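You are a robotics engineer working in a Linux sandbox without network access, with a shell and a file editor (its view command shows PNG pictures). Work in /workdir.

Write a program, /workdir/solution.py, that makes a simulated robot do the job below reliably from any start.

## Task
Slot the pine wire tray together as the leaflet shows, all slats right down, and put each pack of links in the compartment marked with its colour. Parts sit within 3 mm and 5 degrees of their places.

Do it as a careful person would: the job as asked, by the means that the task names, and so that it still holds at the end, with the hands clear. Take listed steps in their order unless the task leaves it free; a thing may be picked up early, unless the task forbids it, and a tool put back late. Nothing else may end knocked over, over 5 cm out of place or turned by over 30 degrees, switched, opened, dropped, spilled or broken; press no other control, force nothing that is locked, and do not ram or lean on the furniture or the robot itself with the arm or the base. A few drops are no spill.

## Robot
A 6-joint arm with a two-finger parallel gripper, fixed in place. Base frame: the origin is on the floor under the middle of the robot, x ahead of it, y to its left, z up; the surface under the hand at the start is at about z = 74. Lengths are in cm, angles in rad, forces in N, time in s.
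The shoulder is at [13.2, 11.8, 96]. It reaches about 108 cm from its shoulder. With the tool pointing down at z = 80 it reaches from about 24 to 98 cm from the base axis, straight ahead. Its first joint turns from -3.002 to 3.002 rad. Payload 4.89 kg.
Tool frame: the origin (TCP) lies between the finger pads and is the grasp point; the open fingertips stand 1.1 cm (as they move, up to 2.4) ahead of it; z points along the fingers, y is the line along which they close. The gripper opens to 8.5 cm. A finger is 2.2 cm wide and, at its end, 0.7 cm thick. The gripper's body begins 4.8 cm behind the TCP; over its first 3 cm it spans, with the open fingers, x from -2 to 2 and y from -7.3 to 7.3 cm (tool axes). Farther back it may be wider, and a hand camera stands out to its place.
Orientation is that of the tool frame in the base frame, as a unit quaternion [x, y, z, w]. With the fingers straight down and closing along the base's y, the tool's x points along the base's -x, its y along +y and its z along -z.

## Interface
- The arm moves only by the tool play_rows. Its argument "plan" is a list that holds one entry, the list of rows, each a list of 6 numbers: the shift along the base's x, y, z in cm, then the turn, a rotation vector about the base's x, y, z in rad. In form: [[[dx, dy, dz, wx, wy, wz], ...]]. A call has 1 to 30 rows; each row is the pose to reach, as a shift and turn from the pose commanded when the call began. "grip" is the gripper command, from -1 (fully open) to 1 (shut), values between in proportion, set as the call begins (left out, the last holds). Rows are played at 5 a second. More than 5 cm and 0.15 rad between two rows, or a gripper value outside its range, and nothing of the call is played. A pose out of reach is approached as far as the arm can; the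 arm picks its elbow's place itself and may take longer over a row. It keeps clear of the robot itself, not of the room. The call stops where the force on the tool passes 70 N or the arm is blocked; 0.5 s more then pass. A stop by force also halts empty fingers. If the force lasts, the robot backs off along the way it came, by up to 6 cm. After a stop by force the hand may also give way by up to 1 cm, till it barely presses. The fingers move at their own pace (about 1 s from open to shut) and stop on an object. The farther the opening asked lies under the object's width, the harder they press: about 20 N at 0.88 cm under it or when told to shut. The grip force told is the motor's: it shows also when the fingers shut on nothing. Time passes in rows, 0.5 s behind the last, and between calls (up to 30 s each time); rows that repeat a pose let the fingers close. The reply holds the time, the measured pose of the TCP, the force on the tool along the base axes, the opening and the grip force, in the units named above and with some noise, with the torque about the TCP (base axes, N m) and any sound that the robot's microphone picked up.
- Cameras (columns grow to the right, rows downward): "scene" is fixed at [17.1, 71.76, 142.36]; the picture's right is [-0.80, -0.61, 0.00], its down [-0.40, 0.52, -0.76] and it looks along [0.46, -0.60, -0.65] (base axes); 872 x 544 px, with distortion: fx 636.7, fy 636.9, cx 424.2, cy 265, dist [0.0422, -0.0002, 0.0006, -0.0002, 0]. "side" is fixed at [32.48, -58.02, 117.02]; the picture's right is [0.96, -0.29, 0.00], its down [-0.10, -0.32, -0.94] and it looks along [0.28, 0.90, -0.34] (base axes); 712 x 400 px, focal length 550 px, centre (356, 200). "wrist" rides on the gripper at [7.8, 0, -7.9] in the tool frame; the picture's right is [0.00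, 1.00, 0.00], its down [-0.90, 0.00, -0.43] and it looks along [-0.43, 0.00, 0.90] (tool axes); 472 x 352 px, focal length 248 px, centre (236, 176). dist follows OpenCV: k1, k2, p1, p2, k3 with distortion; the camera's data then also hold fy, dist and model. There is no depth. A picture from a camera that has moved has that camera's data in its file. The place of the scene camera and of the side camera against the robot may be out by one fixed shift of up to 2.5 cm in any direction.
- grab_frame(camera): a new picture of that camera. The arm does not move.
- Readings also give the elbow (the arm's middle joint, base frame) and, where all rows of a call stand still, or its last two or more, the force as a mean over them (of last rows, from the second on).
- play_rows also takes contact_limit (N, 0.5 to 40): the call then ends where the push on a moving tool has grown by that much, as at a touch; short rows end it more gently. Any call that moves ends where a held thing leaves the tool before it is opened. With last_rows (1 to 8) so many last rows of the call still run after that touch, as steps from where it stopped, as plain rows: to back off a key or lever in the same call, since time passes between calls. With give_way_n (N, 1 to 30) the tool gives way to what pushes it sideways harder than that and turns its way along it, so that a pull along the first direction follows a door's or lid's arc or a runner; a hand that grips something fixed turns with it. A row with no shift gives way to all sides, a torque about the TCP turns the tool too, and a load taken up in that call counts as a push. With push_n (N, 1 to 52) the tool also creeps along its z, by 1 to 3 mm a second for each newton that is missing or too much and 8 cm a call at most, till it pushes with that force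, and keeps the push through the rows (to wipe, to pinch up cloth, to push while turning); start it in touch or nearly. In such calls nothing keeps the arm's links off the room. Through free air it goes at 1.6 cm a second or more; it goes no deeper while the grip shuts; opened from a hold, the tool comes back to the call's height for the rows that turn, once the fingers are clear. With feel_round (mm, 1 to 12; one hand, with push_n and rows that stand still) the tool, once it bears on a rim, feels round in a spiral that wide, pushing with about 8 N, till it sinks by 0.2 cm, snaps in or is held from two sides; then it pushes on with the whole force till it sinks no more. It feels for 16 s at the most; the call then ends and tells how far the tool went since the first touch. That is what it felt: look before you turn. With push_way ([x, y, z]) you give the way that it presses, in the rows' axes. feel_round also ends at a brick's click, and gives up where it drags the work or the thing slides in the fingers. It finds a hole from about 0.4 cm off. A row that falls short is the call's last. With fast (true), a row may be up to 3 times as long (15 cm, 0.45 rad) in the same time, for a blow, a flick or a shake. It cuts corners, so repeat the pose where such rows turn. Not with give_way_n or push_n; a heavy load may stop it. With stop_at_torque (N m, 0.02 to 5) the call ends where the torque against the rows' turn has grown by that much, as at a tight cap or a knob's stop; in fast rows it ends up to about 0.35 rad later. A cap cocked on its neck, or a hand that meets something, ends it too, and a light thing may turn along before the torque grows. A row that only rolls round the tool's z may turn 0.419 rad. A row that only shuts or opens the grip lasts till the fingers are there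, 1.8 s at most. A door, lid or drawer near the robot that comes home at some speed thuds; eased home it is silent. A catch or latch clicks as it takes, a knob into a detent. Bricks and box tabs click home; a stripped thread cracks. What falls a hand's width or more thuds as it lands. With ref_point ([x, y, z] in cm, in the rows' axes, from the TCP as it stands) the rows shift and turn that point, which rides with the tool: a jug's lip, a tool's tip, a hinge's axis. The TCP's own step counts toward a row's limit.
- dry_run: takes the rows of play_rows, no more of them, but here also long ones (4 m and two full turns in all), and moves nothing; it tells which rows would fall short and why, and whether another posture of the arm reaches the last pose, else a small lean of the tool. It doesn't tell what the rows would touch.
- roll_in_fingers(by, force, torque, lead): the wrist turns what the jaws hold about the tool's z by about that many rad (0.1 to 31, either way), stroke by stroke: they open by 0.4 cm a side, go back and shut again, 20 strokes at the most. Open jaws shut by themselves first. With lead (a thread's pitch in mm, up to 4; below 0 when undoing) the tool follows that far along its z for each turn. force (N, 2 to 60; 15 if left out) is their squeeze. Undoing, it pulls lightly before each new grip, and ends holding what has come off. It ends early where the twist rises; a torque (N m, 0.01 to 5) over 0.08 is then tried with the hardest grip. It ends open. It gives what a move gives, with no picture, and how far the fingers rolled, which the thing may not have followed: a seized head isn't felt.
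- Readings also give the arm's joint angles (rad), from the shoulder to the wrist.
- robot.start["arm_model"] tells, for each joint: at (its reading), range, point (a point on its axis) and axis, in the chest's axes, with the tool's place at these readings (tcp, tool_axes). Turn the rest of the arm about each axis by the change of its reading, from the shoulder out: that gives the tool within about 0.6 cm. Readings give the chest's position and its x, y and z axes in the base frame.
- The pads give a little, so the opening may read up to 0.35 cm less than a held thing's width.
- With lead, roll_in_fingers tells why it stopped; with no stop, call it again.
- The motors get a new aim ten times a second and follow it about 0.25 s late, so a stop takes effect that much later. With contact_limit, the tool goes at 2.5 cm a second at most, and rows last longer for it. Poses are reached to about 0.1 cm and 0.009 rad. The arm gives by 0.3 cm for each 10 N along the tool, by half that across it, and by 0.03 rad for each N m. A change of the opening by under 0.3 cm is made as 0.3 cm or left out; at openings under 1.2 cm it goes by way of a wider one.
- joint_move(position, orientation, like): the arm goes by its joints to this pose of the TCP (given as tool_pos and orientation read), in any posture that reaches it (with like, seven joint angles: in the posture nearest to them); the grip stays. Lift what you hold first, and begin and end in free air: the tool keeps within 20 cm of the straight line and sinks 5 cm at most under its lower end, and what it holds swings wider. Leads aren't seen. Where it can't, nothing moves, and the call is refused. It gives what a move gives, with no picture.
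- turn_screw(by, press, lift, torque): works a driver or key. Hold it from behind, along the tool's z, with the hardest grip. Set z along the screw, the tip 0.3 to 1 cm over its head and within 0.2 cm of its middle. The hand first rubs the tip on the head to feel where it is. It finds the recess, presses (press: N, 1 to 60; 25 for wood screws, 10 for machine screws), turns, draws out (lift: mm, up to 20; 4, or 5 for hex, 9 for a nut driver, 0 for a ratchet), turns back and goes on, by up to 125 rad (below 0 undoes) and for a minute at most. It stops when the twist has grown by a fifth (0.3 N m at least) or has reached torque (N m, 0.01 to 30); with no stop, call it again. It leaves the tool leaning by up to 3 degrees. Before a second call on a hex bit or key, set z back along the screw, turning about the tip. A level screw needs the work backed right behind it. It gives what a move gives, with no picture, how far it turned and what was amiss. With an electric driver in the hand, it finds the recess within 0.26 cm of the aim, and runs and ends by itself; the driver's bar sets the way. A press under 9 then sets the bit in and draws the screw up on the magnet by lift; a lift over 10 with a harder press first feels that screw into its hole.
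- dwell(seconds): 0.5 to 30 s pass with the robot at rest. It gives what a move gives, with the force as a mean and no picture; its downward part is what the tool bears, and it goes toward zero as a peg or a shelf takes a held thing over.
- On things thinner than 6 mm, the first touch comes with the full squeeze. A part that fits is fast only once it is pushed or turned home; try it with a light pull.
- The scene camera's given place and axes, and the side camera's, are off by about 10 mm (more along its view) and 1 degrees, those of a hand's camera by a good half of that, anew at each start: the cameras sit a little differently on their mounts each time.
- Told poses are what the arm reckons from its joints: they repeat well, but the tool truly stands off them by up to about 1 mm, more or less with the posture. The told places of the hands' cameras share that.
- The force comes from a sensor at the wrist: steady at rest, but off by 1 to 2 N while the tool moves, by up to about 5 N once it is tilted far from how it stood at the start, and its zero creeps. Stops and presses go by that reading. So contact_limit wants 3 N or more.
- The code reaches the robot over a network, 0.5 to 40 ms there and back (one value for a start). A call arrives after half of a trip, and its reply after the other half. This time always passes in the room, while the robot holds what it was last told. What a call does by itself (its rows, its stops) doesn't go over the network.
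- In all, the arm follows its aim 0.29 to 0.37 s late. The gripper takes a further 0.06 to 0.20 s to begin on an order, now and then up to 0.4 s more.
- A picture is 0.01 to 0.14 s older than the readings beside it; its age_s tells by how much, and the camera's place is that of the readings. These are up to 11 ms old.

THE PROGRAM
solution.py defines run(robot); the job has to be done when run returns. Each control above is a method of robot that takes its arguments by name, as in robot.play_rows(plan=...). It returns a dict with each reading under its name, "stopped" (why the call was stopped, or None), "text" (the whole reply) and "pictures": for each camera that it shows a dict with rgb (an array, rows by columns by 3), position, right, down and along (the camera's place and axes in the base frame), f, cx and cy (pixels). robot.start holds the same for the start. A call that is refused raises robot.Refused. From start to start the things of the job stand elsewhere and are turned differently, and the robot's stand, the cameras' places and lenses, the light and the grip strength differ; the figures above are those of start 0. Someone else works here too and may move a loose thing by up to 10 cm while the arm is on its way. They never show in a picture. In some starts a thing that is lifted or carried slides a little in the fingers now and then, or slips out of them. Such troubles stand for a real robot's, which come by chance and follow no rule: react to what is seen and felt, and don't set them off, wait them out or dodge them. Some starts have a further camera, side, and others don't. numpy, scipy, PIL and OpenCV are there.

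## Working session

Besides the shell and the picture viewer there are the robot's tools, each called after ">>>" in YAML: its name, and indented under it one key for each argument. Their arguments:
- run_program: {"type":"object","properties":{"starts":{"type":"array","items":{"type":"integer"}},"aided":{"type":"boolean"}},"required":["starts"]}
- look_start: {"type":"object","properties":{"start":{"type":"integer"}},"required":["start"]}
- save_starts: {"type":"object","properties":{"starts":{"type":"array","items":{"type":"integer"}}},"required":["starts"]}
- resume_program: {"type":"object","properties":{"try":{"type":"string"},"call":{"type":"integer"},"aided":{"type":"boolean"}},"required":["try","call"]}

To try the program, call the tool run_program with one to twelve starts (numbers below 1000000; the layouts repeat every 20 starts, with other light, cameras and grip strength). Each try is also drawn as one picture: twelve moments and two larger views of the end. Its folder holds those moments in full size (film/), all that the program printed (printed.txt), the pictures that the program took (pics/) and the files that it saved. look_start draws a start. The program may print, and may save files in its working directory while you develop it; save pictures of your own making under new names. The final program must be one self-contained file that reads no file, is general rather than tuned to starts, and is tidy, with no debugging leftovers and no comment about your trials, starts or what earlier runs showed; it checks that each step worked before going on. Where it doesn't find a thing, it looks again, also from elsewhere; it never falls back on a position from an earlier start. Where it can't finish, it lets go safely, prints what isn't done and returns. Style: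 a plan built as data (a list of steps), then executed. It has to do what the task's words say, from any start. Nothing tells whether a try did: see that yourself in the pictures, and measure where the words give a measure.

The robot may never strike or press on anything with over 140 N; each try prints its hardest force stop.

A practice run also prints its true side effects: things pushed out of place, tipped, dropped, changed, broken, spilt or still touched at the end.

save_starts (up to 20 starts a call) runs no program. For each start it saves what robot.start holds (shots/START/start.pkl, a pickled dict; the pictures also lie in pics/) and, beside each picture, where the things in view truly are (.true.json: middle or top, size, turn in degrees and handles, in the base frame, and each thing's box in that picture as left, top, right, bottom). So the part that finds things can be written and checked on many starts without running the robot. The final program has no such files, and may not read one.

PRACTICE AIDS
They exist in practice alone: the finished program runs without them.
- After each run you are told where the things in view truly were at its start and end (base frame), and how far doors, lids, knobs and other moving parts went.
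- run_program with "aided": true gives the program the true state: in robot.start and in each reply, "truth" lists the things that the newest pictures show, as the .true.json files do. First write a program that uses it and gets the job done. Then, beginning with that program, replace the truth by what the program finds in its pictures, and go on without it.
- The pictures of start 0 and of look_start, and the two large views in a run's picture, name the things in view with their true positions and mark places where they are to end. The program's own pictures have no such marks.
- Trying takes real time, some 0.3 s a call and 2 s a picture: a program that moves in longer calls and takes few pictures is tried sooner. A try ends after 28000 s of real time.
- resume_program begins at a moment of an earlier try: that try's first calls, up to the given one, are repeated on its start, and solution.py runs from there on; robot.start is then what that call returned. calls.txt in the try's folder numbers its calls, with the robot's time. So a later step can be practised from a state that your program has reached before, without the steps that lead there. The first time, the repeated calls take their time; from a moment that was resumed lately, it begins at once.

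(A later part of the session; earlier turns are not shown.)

```bash
cd /workdir && cat src/f_job.py
```

```text
# ------------------------------------------------------------------------ the bench, as seen

TRAVEL_HEIGHT = 11.0                    # of the TCP over the plate: a held slat clears the tray
FLAT = (0.5, 0.5, 0, 0.03, 0, 0)        # slack of a thing that can only slide on a level top

Slat = namedtuple('Slat', 'kind pose')


class Bench:
    """What is known of where everything stands, and the looking that keeps it true."""

    def __init__(self, robot, arm):
        self.robot, self.arm = robot, arm
        self.mount, self.gains = np.eye(4), 1.0
        self.tray = pose(z=TABLE_HEIGHT + BOARD[2] + PLATE[2])
        self.board = None
        self.dots = {}
        self.holders = []
        self.loose = []                 # slats that are not in the tray yet
        self.seated = []                # slats in the tray, in the tray's frame
        self.packs = {}

    def ground(self):
        """The table and the board."""
        return [box(raised(self.board, -BOARD[2] - 5), (300, 300, 10)), box(raised(self.board, -BOARD[2] / 2), BOARD)]

    def tray_solids(self):
        return ([box(raised(self.tray, -PLATE[2] / 2), PLATE)]
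                + [slat_solid(kind, self.tray @ seat) for kind, seat in self.seated])

    def things(self):
        """All that stands on the board or beside it."""
        return (self.tray_solids() + self.holders + [slat_solid(*slat) for slat in self.loose]
                + [pack_solid(where) for where in self.packs.values()])

    def rise(self):
        height = self.tray[2, 3] + TRAVEL_HEIGHT
        if self.arm.aim[2, 3] < height - 0.3:
            self.arm.move(self.arm.within_reach(at_height(self.arm.aim, height)), pace=2.0, rest=0)

    def travel(self, hand, **how):
        """Take the hand over everything to a pose, or to a safe height above it."""
        self.rise()
        height = max(hand[2, 3], self.tray[2, 3] + TRAVEL_HEIGHT)
        self.arm.move(self.arm.within_reach(at_height(hand, height)), rest=2, **how)

    def snap(self):
        picture = self.robot.grab_frame(camera='wrist')['pictures']['wrist']
        return View(picture, self.mount, self.gains, hand_blockers(self.arm.hand, self.arm.opening))

    def look(self, hand):
        self.travel(hand, pace=4.0, opening=FULLY_OPEN)
        return self.snap()

    def look_at(self, where, ahead, height, sides):
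        """Views along a thing's length, with the hand ahead of it, over it and to its sides."""
        x, y, z, yaw = coords(where)[:4]
        rows = [[pose(x, y, z, yaw + turn) @ pose(ahead, side, height) for side in sides]
                for turn in (-np.pi, 0, np.pi) if abs(yaw + turn) < 110 * DEG]
        hands = min(rows, key=lambda row: max(map(self.arm.stretch, row)))
        farthest = max(hands, key=self.arm.stretch)
        return [self.look(self.arm.within_reach(farthest) @ inv(farthest) @ hand) for hand in hands]

    def wide_views(self):
        """Views in which to seek the plate: the fixed cameras first, then from here and there."""
        for y in (None, 0, 30, -30, 55):
            if y is not None:
                yield self.look(pose(52, y, TABLE_HEIGHT + 38))
            for camera in self.robot.start['pictures']:
                if camera != 'wrist':
                    yield View(self.robot.grab_frame(camera=camera)['pictures'][camera])

    def find_plate(self):
        for view in self.wide_views():
            rough = spot_plate(view, (60, 0, self.tray[2, 3]), 70)
            if rough is not None:
                x, y, z = *rough[:2, 3], self.tray[2, 3]
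                near = spot_plate(self.look(pose(x - 5, y, z + 24)), (x, y, z), 15)
                if near is not None:
                    self.tray = near
                    return
        raise Setback('the floor plate was not found')

    def calibrate_camera(self):
        middle = self.tray[:3, 3]
        views = [self.look(pose(*middle, yaw * DEG) @ pose(ahead, 0, height))
                 for yaw, ahead, height in ((0, 2, 12), (-90, 1, 19), (90, 2, 12), (90, 1, 20), (0, -3, 24))]
        result = calibrate(views, self.tray)
        if result is None:
            raise Setback('the views of the floor plate do not agree')
        self.mount, self.tray = result
        views[-1].camera = views[-1].told @ self.mount
        self.gains = white_balance(views[-1], self.tray)
        self.dots = read_dots(views[-1], self.tray)

    def overview(self, places):
        x, y, z = self.tray[:3, 3]
        return [self.look(pose(x + dx, y + dy, z + 24)) for dx, dy in places]

    def survey(self):
        """Look the whole board over and note every loose slat and every pack."""
        views = self.overview([(-6, 0), (-6, -24), (-18, -17), (-18, 0), (-18, 17), (-6, 24)])
        if self.board is None:
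            self.board = find_board(views, self.tray)
            if self.board is None:
                raise Setback('the board was not found')
        self.track_tray(views[0])
        self.loose = [Slat(kind, where) for kind in (LONG, SHORT)
                      for ground, radius in ((self.board, 42), (self.tray, 26))
                      for where in find_standing_slats(views, kind, ground[:3, 3], radius, self.tray_solids())]
        self.packs = {}
        for colour in self.dots:
            sightings = [spot_pack(view, colour, raised(self.board, PACK_HEIGHT / 2)[:3, 3], 42) for view in views]
            ranked = np.argsort([-score for _, score in sightings])[:2]
            rough = sightings[ranked[0]][0]
            if rough is not None:
                exact = find_pack([views[k] for k in ranked], colour, rough[:3, 3], 6, self.tray_solids())
                self.packs[colour] = rough if exact is None else exact

    def track_tray(self, view):
        """Follow the tray, which lies loose on the board."""
        edges = [plate_edges()]
        for kind, seat in self.seated:
            top = slat_edges(kind)
            edges.append(np.stack([carried(seat, top[:, 0]), top[:, 1] @ seat[:3, :3].T], 1))
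        for reaches in ((5, 2), (24, 12, 6, 3, 2)):
            where, agreeing = fit_edges([view], np.concatenate(edges), self.tray, FLAT, reaches, self.things())
            if agreeing > 0.45:
                self.tray = where
                return
        raise Setback('the tray is not where it was')

    def locate_slat(self, kind):
        """Take the loose slat of a kind that is nearest to the tray off the list; its exact pose."""
        for _ in range(2):
            self.loose.sort(key=lambda slat: (slat.kind != kind, norm((slat.pose - self.tray)[:2, 3])))
            if self.loose and self.loose[0].kind == kind:
                where = self.loose.pop(0).pose
                where, agreeing = fit_edges(self.look_at(where, 0, 11, [0]), slat_edges(kind), where, FLAT,
                                            solids=self.things())
                if agreeing > 0.6:
                    return where
            self.survey()
        raise Setback(f'no {kind.name} was found')

    def locate_pack(self, colour):
        """Take a pack off the list; its exact pose.  Its neighbours are measured with it."""
        for _ in range(3):
            if colour in self.packs:
                where = self.packs.pop(colour)
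                views = self.look_at(where, 4, 12, (-5, 5))
                where = find_pack(views, colour, where[:3, 3], 12, self.tray_solids())
                if where is not None:
                    for other, rough in self.packs.items():
                        if norm((rough - where)[:2, 3]) < 10:
                            exact = find_pack(views, other, rough[:3, 3], 12, self.tray_solids())
                            self.packs[other] = rough if exact is None else exact
                    return where
            self.survey()
        raise Setback(f'the {colour} pack was not found')


# ---------------------------------------------------------------------------------- the work

# held: the thing's pose in the hand; width: its size between the pads; opening: of the open fingers.
Grasp = namedtuple('Grasp', 'held width opening')
LEANS = np.array([0, -5, 5, -10, 10, -15, 15, -20, 20]) * DEG


def slat_grasps(kind):
    """Grasps by the faces from above, the handiest first; leaning the hand adds reach."""
    return [Grasp(inv(pose(along, 0, kind.height / 2 - 0.9, pitch=lean)), SLAT_THICKNESS, 1.8)
            for lean in LEANS for along in kind.grips]


def pack_side_grasps():
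    return [Grasp(inv(pose(along, pitch=lean) @ pose(z=1.95)), PACK_WIDTH, opening)
            for lean in LEANS[:7] for along in (0, -0.8, 0.8) for opening in (3.6, 3.1)]


def pack_end_grasps():
    return [Grasp(inv(pose(z=tip_depth(PACK_LENGTH) + tips, yaw=90 * DEG)), PACK_LENGTH, opening)
            for tips in (-0.6, 0.1) for opening in (7.0, 6.4)]


class Job:
    """The steps of the plan.  Each one checks its result and raises Setback if it is not right."""

    def __init__(self, robot):
        self.arm = Arm(robot)
        self.bench = Bench(robot, self.arm)
        self.load = None                # the grasp and the size of what the hand holds

    def strain(self, hand, grasp, solids, wanted):
        """0 for a pose of the hand that is in easy reach and clear by wanted cm; else how bad it is."""
        if abs(coords(hand)[3]) > MOST_YAW:
            return np.inf
        room = clearance(carried(hand, hand_points(grasp.opening)), solids)
        return max(wanted - room, 0) + 20 * max(self.arm.stretch(raised(hand, 5)) - MOST_STRETCH, 0)

    def choose_grasp(self, where, grasps, seat=None):
        """The best way to take a thing, and then to put it on a seat in the tray, either way round.

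        Gives its strain, the grasp, the hand's pose at the thing and the seat as it is then turned.
        """
        solids = self.bench.ground() + self.bench.things()
        ways = []
        for rank, grasp in enumerate(grasps):
            for hand in (where @ inv(grasp.held), where @ HALF_TURN @ inv(grasp.held)):
                taking = self.strain(hand, grasp, solids, 0.25)
                for goal in [None] if seat is None else [seat, seat @ HALF_TURN]:
                    end = hand if goal is None else self.bench.tray @ goal @ inv(grasp.held)
                    putting = 0 if goal is None else self.strain(raised(end, 1), grasp, self.bench.tray_solids(), 0.1)
                    turning = abs(coords(hand)[3]) + abs(coords(end)[3] - coords(hand)[3])
                    ways.append((taking + putting + 0.002 * rank + 0.0005 * turning, grasp, hand, goal))
        return min(ways, key=lambda way: way[0])

    def pick(self, hand, grasp, thing, check=None):
        """Close the fingers on a thing and lift it a little; check looks once more just over it."""
        self.bench.travel(hand, opening=grasp.opening)
        self.arm.move(raised(hand, 4.5), pace=2.0, rest=2)
        if check:
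            check()
        self.arm.move(hand, pace=1.0, touch=7)
        self.arm.settle(hand)
        self.arm.grip(0)
        if not -0.45 < self.arm.opening - grasp.width < 0.25:
            raise Setback('the fingers did not close on it as they should')
        self.load = grasp, thing

    def check_hold(self):
        if self.arm.opening < self.load[0].width / 2:
            raise Setback('it slipped out of the fingers')

    def release(self, opening):
        """Open the fingers and draw them straight up off what they held."""
        self.arm.grip(opening)
        self.load = None
        self.arm.move(raised(self.arm.aim, 4.2), pace=1.5, rest=0)

    def set_down(self):
        """Stand what the hand holds on the nearest free patch of the board."""
        grasp, thing = self.load
        size = (PACK_LENGTH, PACK_WIDTH, PACK_HEIGHT) if thing in self.bench.dots else (thing.length, SLAT_THICKNESS, thing.height)
        board, things = self.bench.board, self.bench.things()
        half = np.array(size) / 2
        body = np.concatenate([box_points(-half, half, 1), carried(inv(grasp.held), hand_points(grasp.opening)[::7])])
        places = []
        for x, y, yaw in product(spread(-12, 12, 2), spread(-30, 30, 2), np.arange(4) * 90 * DEG):
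            place = board @ pose(x, y, half[2], yaw)
            hand = place @ inv(grasp.held)
            corners = carried(place, list(product(*zip(-half, half))))
            if (abs(coords(hand)[3]) < MOST_YAW and self.arm.stretch(raised(hand, 5)) < MOST_STRETCH
                    and box(board, (*BOARD[:2], 20)).distance(corners).max() < -1):
                room = min(clearance(carried(place, body), things), clearance(place[:3, 3], things) - 2.5)
                places.append((min(room, 2) - 0.01 * norm((hand - self.arm.aim)[:2, 3]), place))
        place = max(places, key=lambda option: option[0])[1]
        hand = place @ inv(grasp.held)
        self.bench.travel(hand)
        self.arm.move(raised(hand, 2), pace=1.5, touch=7)
        self.arm.go(raised(hand, -0.3), pace=0.2, touch=4)
        self.release(grasp.opening)
        if thing in self.bench.dots:
            self.bench.packs[thing] = place
        else:
            self.bench.loose.append(Slat(thing, place))

    def feel_height(self, hand, depth, force):
        """Lower the shut fingers from a pose till they push with a force; the height of their tips."""
        if not self.arm.go(raised(hand, -depth), pace=0.25, touch=force):
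            return -np.inf
        height = carried(self.arm.hand, hand_points(0))[:, 2].min()
        self.arm.move(hand, rest=0)
        return height

    def recover(self):
        """Get back to an empty hand above everything."""
        if self.load and self.arm.opening > self.load[0].width / 2:
            self.set_down()
        elif self.arm.aim[2, 3] < self.bench.tray[2, 3] + TRAVEL_HEIGHT - 3:
            self.release(min(self.arm.opening + 0.8, FULLY_OPEN))
        self.load = None
        self.bench.rise()

    def find_kit(self):
        bench = self.bench
        bench.find_plate()
        over = pose(*bench.tray[:3, 3]) @ pose(-3.8, 0, tip_depth(0) + 3)
        bench.travel(over, opening=0)
        self.arm.move(over, touch=7)
        height = self.feel_height(over, 5, 4)
        if not np.isfinite(height):
            raise Setback('the floor plate was not felt where it was seen')
        bench.tray = at_height(bench.tray, height)
        bench.calibrate_camera()
        bench.survey()
        bench.holders = [box(where @ pose(along, 0, (HOLDER[2] - kind.height) / 2), HOLDER)
                         for kind, where in bench.loose for along in kind.holders]

    def slat_in_hand(self, kind, held):
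        """Look at a held slat and the tray below it; the slat's pose in the hand."""
        self.check_hold()
        view, hand = self.bench.snap(), self.arm.hand
        where, _ = fit_edges([view], slat_edges(kind), hand @ held, (0.5, 0.05, 0, 0, 0, 0), (10, 3, 2))
        view.blockers.append(slat_solid(kind, where, 0.15))
        self.bench.track_tray(view)
        return held

    def slot_slat(self, kind, seat):
        arm, bench = self.arm, self.bench
        where = bench.locate_slat(kind)
        _, grasp, hand, seat = self.choose_grasp(where, slat_grasps(kind), seat)
        self.pick(hand, grasp, kind)
        bench.snap()
        arm.move(raised(hand, 2.5), pace=1.0, rest=0)
        held = grasp.held
        bench.travel(bench.tray @ seat @ inv(held), pace=2.5)
        held = self.slat_in_hand(kind, held)
        arm.move(raised(bench.tray @ seat @ inv(held), kind.travel + 0.4), pace=1.5, rest=2, touch=7)
        held = self.slat_in_hand(kind, held)
        home = bench.tray @ seat @ inv(held)
        arm.settle(raised(home, kind.travel + 0.3))
        arm.go(raised(home, -0.25), pace=0.3, rest=2, touch=15)
        self.check_hold()
        if arm.hand[2, 3] > home[2, 3] + 0.2:
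            raise Setback(f'the {kind.name} did not go into its slot')
        self.release(1.6)
        arm.grip(0)
        proud = self.feel_height(arm.aim, 2, 10) - bench.tray[2, 3] - WALL_HEIGHT
        if abs(proud) > 0.2:
            raise Setback(f'the {kind.name} is not right down')
        bench.seated.append(Slat(kind, seat))

    def pack_seat(self, colour):
        return pose(*self.bench.dots[colour], PACK_HEIGHT / 2, 90 * DEG)

    def pack_in_place(self, colour):
        """Look straight into a compartment: whether its pack lies on its dot."""
        bench, seat = self.bench, self.pack_seat(colour)
        view, = bench.look_at(bench.tray @ seat, 7, 11, [0])
        bench.track_tray(view)
        where, agreeing = fit_pack([view], colour, bench.tray @ seat, (1, 1, 0, 0.3, 0, 0), bench.tray_solids())
        bench.packs[colour] = where
        off = coords(inv(bench.tray @ seat) @ where)
        return agreeing > 0.4 and norm(off[:2]) < 0.22 and abs(off[3]) < 4 * DEG

    def check_pack_still_there(self, colour, where):
        now, agreeing = fit_pack([self.bench.snap()], colour, where, (1, 1, 0, 0.3, 0, 0), self.bench.tray_solids())
        if agreeing < 0.15 or norm((now - where)[:3, 3]) > 0.4:
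            self.bench.packs[colour] = where
            raise Setback(f'the {colour} pack has moved')

    def stock_pack(self, colour):
        arm, bench = self.arm, self.bench
        size = PACK_LENGTH, PACK_WIDTH, PACK_HEIGHT
        for _ in range(4):
            where = bench.locate_pack(colour)
            level = pose(*coords(where)[:4])
            strain, grasp, hand, seat = self.choose_grasp(level, pack_side_grasps(), self.pack_seat(colour))
            if strain > 0.15:
                strain, grasp, hand, seat = self.choose_grasp(level, pack_end_grasps() + pack_side_grasps())
            self.pick(hand, grasp, colour, lambda: self.check_pack_still_there(colour, where))
            arm.move(raised(hand, 4.5), pace=1.5, rest=0)
            if seat is None or abs(coords(where)[4]) > 7 * DEG or arm.opening < PACK_WIDTH - 0.15:
                self.set_down()
                continue
            bench.travel(bench.tray @ seat @ inv(grasp.held), pace=2.5)
            self.check_hold()
            view = bench.snap()
            now, _ = fit_pack([view], colour, arm.hand @ grasp.held, (1, 0, 0, 0, 0, 0))
            view.blockers.append(box(now, size, 0.15))
            bench.track_tray(view)
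            home = bench.tray @ seat @ inv(grasp.held)
            while clearance(carried(home, hand_points(3.1)), bench.tray_solids()) < 0.1:
                home = raised(home, 0.05)
            arm.move(raised(home, 5), pace=1.5)
            arm.settle(raised(home, 4.9))
            arm.move(home, pace=0.5, touch=6)
            self.release(3.1)
            if self.pack_in_place(colour):
                return
        raise Setback(f'the {colour} pack does not lie on its dot')

    def stand_clear(self):
        x, y, z = self.bench.tray[:3, 3]
        self.bench.travel(pose(x - 15, y, z + 24), opening=FULLY_OPEN)


# ---------------------------------------------------------------------------------- the plan

Step = namedtuple('Step', 'what action arguments')
ATTEMPTS = 4


def build_plan():
    """The leaflet's order: long slats, end slats, inner slats and then the packs."""
    plan = [Step('find the kit', Job.find_kit, ())]
    plan += [Step(f'slot in the {name} long slat', Job.slot_slat,
                  (LONG, pose(x, 0, WALL_HEIGHT - LONG.height / 2, 90 * DEG)))
             for name, x in (('far', 7.6), ('middle', 0.0), ('near', -7.6))]
    plan += [Step(f'slot in the {name} short slat', Job.slot_slat, (SHORT, pose(0, y, WALL_HEIGHT - SHORT.height / 2)))
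             for name, y in (('left end', 11.4), ('right end', -11.4), ('left inner', 3.8), ('right inner', -3.8))]
    plan += [Step(f'put in the {colour} pack', Job.stock_pack, (colour,))
             for colour in ('white', 'yellow', 'red', 'green', 'black', 'blue')]
    return plan + [Step('stand clear', Job.stand_clear, ())]


def carry_out(job, step):
    """Try a step till it works.  Gives None, or else what went wrong last."""
    trouble = None
    for _ in range(ATTEMPTS):
        try:
            if trouble:
                job.recover()
            step.action(job, *step.arguments)
            return None
        except Setback as setback:
            trouble = setback
            print(f'{step.what}: {setback}')
    return trouble


def run(robot):
    job, plan = Job(robot), build_plan()
    for number, step in enumerate(plan):
        if carry_out(job, step):
            job.recover()
            print('Not done:', '; '.join(later.what for later in plan[number:]))
            return
    print('The tray is slotted together and stocked.')
```

```bash
cd /workdir && cat src/c_view.py src/d_find.py src/e_pack.py src/z_devtail.py dev.py ll.py
```

```text
# --------------------------------------------------------------------------------- pictures

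class View:
    """A picture with its camera.  mount corrects the told camera pose; blockers hide things."""

    def __init__(self, picture, mount=np.eye(4), gains=1.0, blockers=()):
        self.rgb = np.asarray(picture['rgb'], np.float32)
        self.focal = np.array([picture['f'], picture.get('fy', picture['f'])])
        self.centre = np.array([picture['cx'], picture['cy']]) - 0.5
        self.bulge = picture.get('dist', [0.0])[0]
        self.told = pose(*picture['position'])
        axes = np.transpose([picture['right'], picture['down'], picture['along']])
        self.told[:3, :3] = Rotation.from_matrix(axes).as_matrix()
        self.camera = self.told @ mount
        self.gains = np.float32(gains)
        self.blockers = list(blockers)

    @cached_property
    def pale(self):
        """High on pine and white, low on the mat and on strong colours."""
        return self.rgb.min(2)

    @cached_property
    def hsv(self):
        return cv2.split(cv2.cvtColor(cv2.GaussianBlur(self.rgb * self.gains, (0, 0), 0.8), cv2.COLOR_RGB2HSV))

    def project(self, points, camera=None):
        local = carried(inv(self.camera if camera is None else camera), points)
        flat = local[..., :2] / np.maximum(local[..., 2:], 1e-3)
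        flat *= 1 + self.bulge * np.minimum((flat ** 2).sum(-1, keepdims=True), 1)
        return flat * self.focal + self.centre

    def sees(self, points, solids=()):
        pixels = self.project(points)
        seen = ((pixels > 3) & (pixels < np.array(self.rgb.shape[1::-1]) - 4)).all(-1)
        for solid in self.blockers + list(solids):
            seen[seen] = ~solid.hides(self.camera[:3, 3], points[seen])
        return seen

    def read(self, image, points):
        """The values of an image of this view where the points show."""
        pixels = self.project(points)
        return map_coordinates(image, [pixels[..., 1], pixels[..., 0]], float, order=1, mode='nearest')

    def match(self, edges, where, reach, solids):
        """Look within reach pixels for a model's edges: model points, pixels, normals, count."""
        edges = edges[self.sees(carried(where, edges[:, 0]), solids)]
        points, outward = edges[:, 0], edges[:, 1]
        pixels = self.project(carried(where, points))
        along = self.project(carried(where, points + 0.01 * np.cross(outward, (0, 0, 1)))) - pixels
        normals = unit(along[:, ::-1] * (1, -1))
        steps = np.arange(-reach - 1, reach + 1.01, 0.25)
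        line = pixels[:, None] + steps[:, None] * normals[:, None]
        values = map_coordinates(self.pale, [line[..., 1], line[..., 0]], order=3, mode='nearest')
        fall = -4 * gaussian_filter1d(values ** 3, 2.5, axis=1, order=1, mode='nearest')
        before, here, after = fall[:, :-2], fall[:, 1:-1], fall[:, 2:]
        contrast = here / (3 * np.maximum(values[:, 1:-1], 20) ** 2)
        peaks = np.where((here >= before) & (here > after) & (contrast > 3), here, 0)
        best = np.arange(len(points)), peaks.argmax(1)
        shift = steps[1:-1][best[1]] + 0.125 * ((before - after) / (before - 2 * here + after - 1e-9))[best]
        found = peaks[best] > 0
        return Match(self, points[found], (pixels + shift[:, None] * normals)[found], normals[found], len(points))


class Match(namedtuple('Match', 'view points pixels normals sought')):
    """Model points and the places across their edges at which a view shows them."""

    def misses(self, where, camera=None):
        return ((self.view.project(carried(where, self.points), camera) - self.pixels) * self.normals).sum(1)


def outline(x_low, x_high, width, z, gap=0.5):
    """Edge samples (point, direction from light to dark) round a light, level rectangle."""
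    edges = [((x, side * width / 2, z), (0, side, 0))
             for side in (-1, 1) for x in spread(x_low + 0.2, x_high - 0.2, gap)]
    edges += [((x, y, z), (side, 0, 0)) for side, x in ((-1, x_low), (1, x_high))
              for y in spread(0.15 - width / 2, width / 2 - 0.15, min(gap, width / 8))]
    return np.array(edges)


def plate_edges():
    rays = [np.array([np.cos(a), np.sin(a), 0]) for a in np.arange(0, 360, 12) * DEG]
    dots = [(np.r_[dot, 0] + DOT_RADIUS * ray, -ray) for dot in DOTS for ray in rays]
    return np.concatenate([outline(-PLATE[0] / 2, PLATE[0] / 2, PLATE[1], 0), dots])


def slat_edges(kind):
    """The outline of a slat's top, between its notches."""
    cuts = [n + side * NOTCH_MOUTH / 2 for n in kind.notches for side in (-1, 1)]
    cuts = [-kind.length / 2] + cuts + [kind.length / 2]
    return np.concatenate([outline(low, high, SLAT_THICKNESS, kind.height / 2)
                           for low, high in zip(cuts[::2], cuts[1::2])])


def adjust(where, slack, misses, scale):
    """The pose near where with the least misses; slack tells how free each of its coords is."""
    slack = np.array(slack, float)
    free = np.diag(slack)[slack > 0]
    best = least_squares(lambda d: np.r_[misses(where @ pose(*(d @ free))), scale * d],
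                         np.zeros(len(free)), loss='cauchy', f_scale=scale, max_nfev=30)
    return where @ pose(*(best.x @ free))


def fit_edges(views, edges, where, slack, reaches=(6, 3, 2), solids=()):
    """Fit a model to the pictures: its pose, and the share of its visible edges that agree."""
    for reach in reaches:
        matches = [view.match(edges, where, reach, solids) for view in views]
        where = adjust(where, slack, lambda at: np.concatenate([m.misses(at) for m in matches]), reach / 5)
    agreeing = sum((abs(m.misses(where)) < 1).sum() for m in matches)
    return where, agreeing / max(sum(m.sought for m in matches), 20)


def level_grid(middle, radius, per_cm):
    """Points of a level square round a point; x runs along the columns and y along the rows."""
    steps = np.arange(-round(radius * per_cm), round(radius * per_cm) + 1) / per_cm
    return np.stack([*np.meshgrid(steps, steps), np.zeros((len(steps),) * 2)], -1) + middle


def shifted(plan, offset, per_cm):
    """What a plan view holds at an offset (x, y) from each of its points."""
    shift = np.float32([[1, 0, -offset[0] * per_cm], [0, 1, -offset[1] * per_cm]])
    return cv2.warpAffine(plan, shift, plan.shape[::-1])


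# ---------------------------------------------------------------- finding the plate and board

def spot_plate(view, middle, radius):
    """The rough pose of the plate near a point, known by its five dark dots, or None."""
    per_cm = 4
    grid = level_grid(middle, radius + 12, per_cm)
    plan = cv2.GaussianBlur(view.read(view.pale, grid) * view.sees(grid), (0, 0), 1)
    ways = [np.array([np.cos(a), np.sin(a)]) for a in np.arange(30, 360, 60) * DEG]
    pine = np.min([shifted(plan, (DOT_RADIUS + 0.8) * way, per_cm) for way in ways], 0)
    dot = np.max([shifted(plan, (DOT_RADIUS - 0.9) * way, per_cm) for way in ways], 0)
    dotted = cv2.GaussianBlur(np.maximum((pine - dot) / (pine + 20), 0), (0, 0), 2)
    spots = grid[(dotted == cv2.dilate(dotted, np.ones((15, 15)))) & (dotted > 0.12)] @ (1, 1j, 0)
    marks = np.array(DOTS) @ (1, 1j)
    least, found = 1.0, None
    for first, last in product(spots, spots):
        turn = (last - first) / (marks[2] - marks[0])
        centre = first - turn * marks[0]
        miss = np.sort(abs(centre + turn * marks[:, None] - spots).min(1))[4]
        if abs(abs(turn) - 1) < 0.17 and miss < least:
            eye = view.camera[:3, 3]
            place = eye + ((centre.real, centre.imag, middle[2]) - eye) / abs(turn)
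            least, found = miss, pose(*place, np.angle(turn ** 2) / 2)
    return found


def calibrate(views, plate):
    """The camera's true mount and the plate's pose, from its height and views from all round."""
    matches = []
    for view in views:
        own = spot_plate(view, plate[:3, 3], 6)
        own, agreeing = fit_edges([view], plate_edges(), plate if own is None else own,
                                  (2, 2, 2, 0.03, 0.03, 0.03), (20, 12, 6, 3) if own is None else (8, 3))
        if agreeing > 0.6:
            matches.append(view.match(plate_edges(), own, 2, ()))
    if len(matches) < len(views) - 1:
        return None

    def misses(guess):
        mount, where = pose(*guess[:6]), plate @ pose(*guess[6:8], yaw=guess[8])
        return np.concatenate([m.misses(where, m.view.told @ mount) for m in matches])

    guess = np.zeros(9)
    for scale in (3, 0.4):
        guess = least_squares(misses, guess, loss='cauchy', f_scale=scale, x_scale='jac').x
    if np.quantile(abs(misses(guess)), 0.85) > 1:
        return None
    return pose(*guess[:6]), plate @ pose(*guess[6:8], yaw=guess[8])


def read_dots(view, plate):
    """The place on the plate of the dot of each colour."""
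    hue, saturation, value = view.hsv
    likeness = {colour: saturation * np.cos((hue - HUES[colour][0]) * DEG) for colour in HUES if colour != 'band'}
    dots = {}
    for colour, image in {**likeness, 'black': -value, 'white': value}.items():
        dots[colour] = max((dot for dot in DOTS if dot not in dots.values()),
                           key=lambda dot: view.read(image, carried(plate, level_grid((*dot, 0), 1, 2))).mean())
    return dots


def white_balance(view, plate):
    """Gains for red, green and blue that take the cast out of the slate-grey mat by the plate."""
    mat = carried(plate, list(product((-12, -11, 11, 12), spread(-14, 14, 0.3), [-PLATE[2]])))
    gains = (0.96, 1.0, 1.04) / np.median([view.read(channel, mat) for channel in cv2.split(view.rgb)], 1)
    return np.clip(gains / gains[1], 0.8, 1.25)


def plan_view(views, grid, image_of):
    """The mean of what the views show on a level grid; NaN where none of them sees it."""
    weights = [view.sees(grid) / norm(grid - view.camera[:3, 3], axis=-1) ** 2 for view in views]
    total = sum(weight * view.read(image_of(view), grid) for weight, view in zip(weights, views))
    return np.float32(total / np.where(sum(weights) > 0, sum(weights), np.nan))


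def find_board(views, plate):
    """The pose of the kit's board, known by the thin wooden line round its mat, or None."""
    per_cm, radius = 5, 52
    level = raised(plate, -PLATE[2])
    steps = np.arange(-radius * per_cm, radius * per_cm + 1) / per_cm
    plan = plan_view(views, carried(level, level_grid(0, radius, per_cm)), lambda view: np.log(view.rgb[..., 0] + 20))
    best, found = 0.5, None
    for yaw in np.arange(-15, 15.1, 0.25) * DEG:
        turned = turned_plan(plan, yaw)
        scores, middle = [], []
        for image, size in ((turned, BOARD[0]), (turned.T, BOARD[1])):
            line = image - np.maximum(np.roll(image, 3, 1), np.roll(image, -3, 1))
            share = (line > 0.05).sum(0) / np.clip(np.isfinite(line).sum(0), 100, per_cm * (sum(BOARD[:2]) - size))
            both = np.sqrt(np.interp(steps - size / 2, steps, share, 0, 0) * np.interp(steps + size / 2, steps, share, 0, 0))
            scores.append(both.max())
            middle.append(steps[both.argmax()])
        if np.mean(scores) > best:
            best, found = np.mean(scores), level @ pose(*middle, yaw=yaw)
    return found


# ---------------------------------------------------------------------------- finding slats

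def turned_plan(plan, yaw):
    """A plan view in a frame that is turned by yaw about its middle."""
    middle = (len(plan) - 1) / 2
    turn = cv2.getRotationMatrix2D((middle, middle), yaw / DEG, 1)
    return cv2.warpAffine(plan, turn, plan.shape, borderValue=np.nan)


def light_rectangles(views, middle, radius, length, width, count):
    """Poses of the likeliest light rectangles of a size in the level plane through a point."""
    per_cm = 5
    grid = level_grid(middle, radius, per_cm)
    plan = plan_view(views, grid, lambda view: np.log(view.pale + 20))
    guesses = []
    for yaw in np.arange(-90, 90, 1) * DEG:
        turned = turned_plan(plan, yaw)
        scores = 0
        for offset, window, weight in (((0, width / 2), (length, 0), 0.7), ((length / 2, 0), (0, width), 0.3)):
            offset, window = np.array(offset), [int(w * per_cm) | 1 for w in window]
            fall = np.nan_to_num(shifted(turned, -0.25 * unit(offset), per_cm) - shifted(turned, 0.25 * unit(offset), per_cm))
            scores += weight * np.minimum(*(shifted(cv2.blur(np.tanh(4 * side * fall), window), side * offset, per_cm)
                                            for side in (-1, 1)))
        peaks = (scores == cv2.dilate(scores, np.ones((11, 41)))) & (scores > 0.2)
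        guesses += [(score, pose(*middle, yaw) @ pose(*(place - middle))) for score, place in zip(scores[peaks], grid[peaks])]
    found = []
    for _, guess in sorted(guesses, key=lambda g: -g[0]):
        if len(found) < count and not any(box(other, (length, 3, 1)).distance(guess[:3, 3]) < 0 for other in found):
            found.append(guess)
    return found


def find_standing_slats(views, kind, ground, radius, solids):
    """The poses of the slats of a kind that stand level with a point and near it."""
    found = []
    for top in light_rectangles(views, np.add(ground, (0, 0, kind.height)), radius, kind.length, SLAT_THICKNESS, 10):
        where, agreeing = fit_edges(views, slat_edges(kind), raised(top, -kind.height / 2),
                                    (0.5, 0.5, 0, 0.03, 0, 0), (3, 2), solids)
        if agreeing > 0.75 and clearance(where[:3, 3], solids) > 0:
            found.append(where)
    return found


# ---------------------------------------------------------------------------- finding packs

# Hue and its tolerance in degrees, and least saturation.  'band' is the paper round a pack.
HUES = {'band': (20, 11.5, 0.21), 'red': (-8, 16, 0.45), 'yellow': (53, 10, 0.58),
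        'green': (155, 25, 0.34), 'blue': (205, 20, 0.42)}
BAND_HALF, SLEEVE_HALF = 0.7, 2.55      # along a pack: band, then coloured sleeves, then copper


def soft(value, width):
    return np.clip(0.5 + value / width, 0, 1)


def tint(view, colour):
    """How surely each pixel has a colour.  Black and white are judged against nearby bands."""
    hue, saturation, value = view.hsv
    if colour in HUES:
        middle, tolerance, least = HUES[colour]
        sure = (soft(tolerance - abs((hue - middle + 180) % 360 - 180), 6)
                * soft(saturation - least, 0.1) * soft(value * saturation - 13, 10))
    else:
        band = cv2.erode(tint(view, 'band'), np.ones((5, 5))) + 1e-4
        lightness = value * cv2.blur(band, (121, 121)) / cv2.blur(band * value + 1e-4, (121, 121))
        sure = (soft(0.38 - lightness, 0.16) if colour == 'black' else
                soft(lightness - 1.0, 0.3) * soft(0.15 - saturation, 0.08))
    if colour == 'band':
        return sure
    return cv2.morphologyEx(sure, cv2.MORPH_CLOSE, np.ones((5, 5)))     # over glints and gaps


def spot_pack(view, colour, middle, radius):
    """The rough pose of a pack, taken to lie level with a point and near it, or None; and its score."""
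    per_cm = 4
    grid = level_grid(np.add(middle, (0, 0, 0.9)), radius + 3, per_cm)
    seen = view.sees(grid)
    band, sleeve = (cv2.GaussianBlur(view.read(tint(view, name), grid) * seen, (0, 0), 1) for name in ('band', colour))
    copper = np.minimum(4 * cv2.dilate(band, np.ones((3, 3))), 1)
    parts = [(band, 0), (sleeve, -1.5), (sleeve, 1.5)] + (colour == 'black') * [(copper, -2.75), (copper, 2.75)]
    best, found = 0.35, None
    for yaw in np.arange(-90, 90, 10) * DEG:
        turn = pose(yaw=yaw)[:2, :2]
        shares = [np.mean([shifted(plan, turn @ (x, y), per_cm) for y in (-0.8, 0, 0.8)], 0) for plan, x in parts]
        scores = 0.8 * np.min(shares, 0) + 0.2 * np.mean(shares, 0)
        if scores.max() > best:
            best, found = scores.max(), raised(pose(*grid.reshape(-1, 3)[scores.argmax()], yaw), -0.9)
    return found, best


def pack_face(view, where, blur, solids):
    """Points over a pack and just round it as a view sees it, and their due band and sleeve tints."""
    towards = unit(carried(inv(where), view.camera[:3, 3])[1:])
    across = np.array([towards[1], -towards[0]])
    corners = PACK_WIDTH / 2 * np.array([(np.cos(a), np.sin(a)) for a in np.arange(6) * 60 * DEG])
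    edge = corners[np.argmax(corners @ across)]
    front = corners[corners @ (-edge[1], edge[0]) > -0.01]
    front = front[np.argsort(front @ across)]
    x, side = (a.ravel() for a in np.meshgrid(spread(-3, 3, 0.15), spread(-1.7, 1.7, 0.15)))
    height = np.interp(side, front @ across, front @ towards)
    points = np.c_[x, np.outer(side, across) + np.outer(height, towards)]
    inside, banded = soft(edge @ across - abs(side), 3 * blur), soft(BAND_HALF - abs(x), 3 * blur)
    seen = view.sees(carried(where, points), solids)
    middle = seen & (abs(x) < 1.6)
    return ((points[middle], (inside * banded)[middle]),
            (points[seen], (inside * (soft(SLEEVE_HALF - abs(x), 3 * blur) - banded))[seen]))


def fit_pack(views, colour, where, slack, solids=()):
    """Fit a pack to the pictures: its pose, and how well its least agreeing part agrees (0 to 1)."""
    tints = [(tint(view, 'band'), tint(view, colour)) for view in views]
    for blur in (0.3, 0.12):
        parts = []
        for view, images in zip(views, tints):
            pixels = blur * view.focal[0] / norm((where - view.camera)[:3, 3])
            parts += [(view, cv2.GaussianBlur(image, (0, 0), pixels), weight, *face)
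                      for image, weight, face in zip(images, (1, 0.5), pack_face(view, where, blur, solids))]
        where = adjust(where, slack, lambda at: np.concatenate(
            [weight * (view.read(image, carried(at, points)) - due) for view, image, weight, points, due in parts]), 0.4)
    return where, min(view.read(image, carried(where, points[due > 0.9])).sum() / max((due > 0.9).sum(), 25)
                      for view, image, _, points, due in parts)


def find_pack(views, colour, middle, radius, solids):
    """The pose of a pack that two views both show near a point, or None."""
    rough = [spot_pack(view, colour, middle, radius)[0] for view in views]
    if any(guess is None for guess in rough):
        return None
    eyes = np.array([view.camera[:3, 3] for view in views])
    rays = unit(np.array(rough)[:, :3, 3] - eyes)
    ranges = np.linalg.lstsq(np.c_[rays[0], -rays[1]], eyes[1] - eyes[0], rcond=None)[0]
    where = pose(*(eyes + ranges[:, None] * rays).mean(0), coords(rough[-1])[3])
    where, agreeing = fit_pack(views, colour, where, (1, 1, 1, 0.3, 0.2, 0), solids)
    return where if agreeing > 0.45 else None




# ======================= development logging only
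import pickle as _pk, time as _time, traceback as _tb, sys as _sys
_LOG=[]; _S={'tag':'','last':None,'truth':None,'job':None}
def _p(*a):
    with open('out.txt','a') as f: print(*a,file=f)
def _f(x):
    if isinstance(x,np.ndarray) and x.shape==(4,4):
        c=coords(x); c[3:]/=DEG; return '<'+' '.join(f'{v:.2f}' for v in c[:3])+'|'+' '.join(f'{v:.1f}' for v in c[3:])+'>'
    if isinstance(x,SlatKind): return x.name
    if isinstance(x,(float,np.floating)): return f'{x:.2f}'
    if isinstance(x,(tuple,list)): return '('+' '.join(map(_f,x))+')' if len(x)<9 else '(..)'
    if isinstance(x,dict): return '{'+' '.join(f'{k}:{_f(v)}' for k,v in x.items())+'}'
    if isinstance(x,(str,int,bool,np.bool_)) or x is None: return str(x)
    return '_'
class _Robot:
    def __init__(s,r): s.r=r; s.start=r.start; s.Refused=r.Refused; _S['last']=r.start; s.n=0
    def __getattr__(s,k): return getattr(s.r,k)
    def play_rows(s,**k):
        o=s.r.play_rows(**k); _S['last']=o; s.n+=1
        _p(f"      #{s.n} t={o['t']} {_f(hand_pose(o))} F{o['contact_force']} M{o['moment']} w{o['grip_width']}",{a:round(b,2) for a,b in k.items() if a!='plan'},(o['stopped'] or '')[:60],*[l for l in o['text'].split('\n') if 'sound' in l or 'hear' in l])
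        return o
    def grab_frame(s,camera):
        o=s.r.grab_frame(camera=camera); s.n+=1
        _LOG.append(dict(o,tool=_S['last'],tag=_S['tag'],n=s.n)); _S['truth']=o.get('truth')
        t=''
        if o.get('truth'):
            H=hand_pose(_S['last']); c=[t for t in o['truth'] if 'slat' in t['name'] or 'pack' in t['name']]
            if c:
                c=min(c,key=lambda t:norm(t['centre']-H[:3,3])); t=f"TRUTH {c['name']} {c['centre']} yaw {c['yaw']} tilt {c['tilt']} inhand {carried(inv(H),c['centre']).round(2)}"
        _p(f'      #{s.n} pic {len(_LOG)-1} {camera}',t)
        return {k:v for k,v in o.items() if k!='truth'}
def _wrap(fn,name,tag=False,args=True):
    def g(*a,**k):
        if tag: _S['tag']=name; _p('>>',name,*[_f(x) for x in a[1:]])
        try: r=fn(*a,**k)
        except Setback as e:
            if tag: _p('!!',name,e)
            raise
        if r is not None or not tag: _p('   =',name,*([_f(x) for x in a if isinstance(x,str)]),_f(r))
        if name=='survey': _p('   loose',[_f(s) for s in a[0].loose],'\n   packs',_f(a[0].packs))
        return r
    return g
for _n in ('spot_plate','calibrate','find_board','fit_edges','fit_pack','white_balance','read_dots'): globals()[_n]=_wrap(globals()[_n],_n)
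for _c,_skip in ((Job,('strain','pack_seat','check_hold')),(Bench,('ground','tray_solids','things','rise','travel','snap','look','look_at','wide_views','overview','track_tray'))):
    for _n,_v in list(vars(_c).items()):
        if callable(_v) and _n[0]!='_' and _n not in _skip: setattr(_c,_n,_wrap(_v,_n,True))
_run=run
def run(robot):
    t=_time.time()
    try: _run(_Robot(robot))
    except Exception: print(_tb.format_exc()[-1500:])
    finally:
        _pk.dump(_LOG,open('log.pkl','wb')); print('sim t',_S['last']['t'],'pics',len(_LOG),'real',round(_time.time()-t))
import glob,pickle,json,time,sys
for f in sorted(glob.glob('/workdir/src/[a-y]_*.py')): exec(compile(open(f).read(),f,'exec'))
from mont import mont
np.set_printoptions(precision=2,suppress=True,linewidth=170)
LOGS={s:f'runs/006_start{s}/log.pkl' for s in (6,7,9,10,11,14,15,19)}
def load(s): return pickle.load(open(LOGS[s] if s in LOGS else s,'rb'))
def wview(o,mount=np.eye(4),gains=1.):
    return View(o['pictures']['wrist'],mount,gains,hand_blockers(hand_pose(o['tool']),o['tool']['grip_width']))
def truth(o,name): return [t for t in o['truth'] if name in t['name']]
def cd(T):
    c=coords(T); c[3:]/=DEG; return c

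SEATS_=[(LONG,pose(x,0,5-2.9,90*DEG)) for x in (7.6,0,-7.6)]+[(SHORT,pose(0,y,2.5)) for y in (11.4,-11.4,3.8,-3.8)]
def gains_(v,P):
    pts=carried(P,[(x,y,-1.4) for x in (-11,-12,11,12) for y in np.arange(-14,14,.3)])
    c=np.median([v.read(v.rgb[...,k],pts) for k in range(3)],1)
    g=np.array([.96,1,1.04])/c
    return g/g[1]
import pickle,sys,cv2,numpy as np
from mont import mont
L=pickle.load(open(sys.argv[1],'rb'))
if len(sys.argv)==2:
    print([(i,o['tag'],list(o['pictures'])[0][:2]) for i,o in enumerate(L)])
else:
    ims=[]
    for i in map(int,sys.argv[4:]):
        im=list(L[i]['pictures'].values())[0]['rgb'][...,::-1].copy(); cv2.putText(im,f"{i} {L[i]['tag']}",(5,340),0,.5,(255,0,255),1); ims.append(im)
    mont(ims,int(sys.argv[2]),sc=float(sys.argv[3]))
```

```bash
cd /workdir && ls runs/010_start13 && grep -n "did not\|slipped\|cut short" runs/010_start*/out.txt | cut -c1-200 | head -70; sed -n 1,5p runs/010_start13/out.txt | cut -c1-250
```

```text
calls.txt
film
film.png
log.pkl
out.txt
pics
printed.txt
solution.py
runs/010_start1/out.txt:214:!! slot_slat the long slat did not go into its slot
runs/010_start1/out.txt:256:!! slot_slat the long slat did not go into its slot
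runs/010_start10/out.txt:121:!! slot_slat a move was cut short: stopped in row 5: the held thing left the tool; the commanded pose is now the measured one
runs/010_start12/out.txt:174:!! slot_slat the long slat did not go into its slot
runs/010_start12/out.txt:242:!! slot_slat a move was cut short: stopped in row 3: the held thing left the tool; the commanded pose is now the measured one
runs/010_start12/out.txt:443:!! slot_slat a move was cut short: stopped in row 4: the force on the tool changed by as much as was asked; the commanded pose now lies on the row's line, as far along as 
runs/010_start13/out.txt:134:!! slot_slat the long slat did not go into its slot
runs/010_start13/out.txt:176:!! slot_slat the long slat did not go into its slot
runs/010_start13/out.txt:298:!! slot_slat the long slat did not go into its slot
runs/010_start13/out.txt:340:!! slot_slat the long slat did not go into its slot
runs/010_start15/out.txt:121:!! slot_slat a move was cut short: stopped in row 10: the held thing left the tool; the commanded pose is now the measured one
runs/010_start15/out.txt:194:!! slot_slat the long slat did not go into its slot
runs/010_start17/out.txt:334:!! slot_slat the short slat did not go into its slot
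runs/010_start17/out.txt:563:!! pick a move was cut short: stopped in row 6: the force on the tool changed by as much as was asked; the commanded pose now lies on the row's line, as far along as the t
runs/010_start17/out.txt:564:!! stock_pack a move was cut short: stopped in row 6: the force on the tool changed by as much as was asked; the commanded pose now lies on the row's line, as far along as
runs/010_start17/out.txt:651:!! pick a move was cut short: stopped in row 2: the force on the tool changed by as much as was asked; the commanded pose now lies on the row's line, as far along as the t
runs/010_start17/out.txt:652:!! stock_pack a move was cut short: stopped in row 2: the force on the tool changed by as much as was asked; the commanded pose now lies on the row's line, as far along as
runs/010_start17/out.txt:738:!! pick a move was cut short: stopped in row 2: the force on the tool changed by as much as was asked; the commanded pose now lies on the row's line, as far along as the t
runs/010_start17/out.txt:739:!! stock_pack a move was cut short: stopped in row 2: the force on the tool changed by as much as was asked; the commanded pose now lies on the row's line, as far along as
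runs/010_start17/out.txt:825:!! pick a move was cut short: stopped in row 2: the force on the tool changed by as much as was asked; the commanded pose now lies on the row's line, as far along as the t
runs/010_start17/out.txt:826:!! stock_pack a move was cut short: stopped in row 2: the force on the tool changed by as much as was asked; the commanded pose now lies on the row's line, as far along as
runs/010_start2/out.txt:214:!! slot_slat the long slat did not go into its slot
runs/010_start2/out.txt:602:!! pick a move was cut short: stopped in row 6: the force on the tool changed by as much as was asked; the commanded pose now lies on the row's line, as far along as the to
runs/010_start2/out.txt:603:!! stock_pack a move was cut short: stopped in row 6: the force on the tool changed by as much as was asked; the commanded pose now lies on the row's line, as far along as 
runs/010_start3/out.txt:134:!! slot_slat the long slat did not go into its slot
runs/010_start3/out.txt:256:!! slot_slat the long slat did not go into its slot
runs/010_start3/out.txt:671:!! pick a move was cut short: stopped in row 6: the force on the tool changed by as much as was asked; the commanded pose now lies on the row's line, as far along as the to
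runs/010_start3/out.txt:672:!! stock_pack a move was cut short: stopped in row 6: the force on the tool changed by as much as was asked; the commanded pose now lies on the row's line, as far along as 
runs/010_start3/out.txt:761:!! pick a move was cut short: stopped in row 2: the force on the tool changed by as much as was asked; the commanded pose now lies on the row's line, as far along as the to
runs/010_start3/out.txt:762:!! stock_pack a move was cut short: stopped in row 2: the force on the tool changed by as much as was asked; the commanded pose now lies on the row's line, as far along as 
runs/010_start6/out.txt:134:!! slot_slat the long slat did not go into its slot
runs/010_start6/out.txt:163:!! slot_slat a move was cut short: stopped in row 9: the held thing left the tool; the commanded pose is now the measured one
runs/010_start6/out.txt:189:!! slot_slat a move was cut short: stopped in row 2: the force on the tool changed by as much as was asked; the commanded pose now lies on the row's line, as far along as t
runs/010_start6/out.txt:296:!! slot_slat the long slat did not go into its slot
runs/010_start8/out.txt:294:!! slot_slat the short slat did not go into its slot
runs/010_start8/out.txt:606:!! pick a move was cut short: stopped in row 6: the force on the tool changed by as much as was asked; the commanded pose now lies on the row's line, as far along as the to
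runs/010_start8/out.txt:607:!! stock_pack a move was cut short: stopped in row 6: the force on the tool changed by as much as was asked; the commanded pose now lies on the row's line, as far along as 
>> find_kit
>> find_plate
      #1 pic 0 scene TRUTH short notched slat [74.5, -14.0, 77.5] yaw -90.0 tilt 0 inhand [ 19.57   1.4  -28.73]
   = spot_plate <77.38 13.98 75.52|-1.0 0.0 0.0>
      #2 t=3.1 <72.34 13.99 100.38|0.0 0.0 -0.1> F[0.1, 0.2, 0.2] M[-0.02, 0.0, 0.0] w8.52 {'grip': -1.0} 
```

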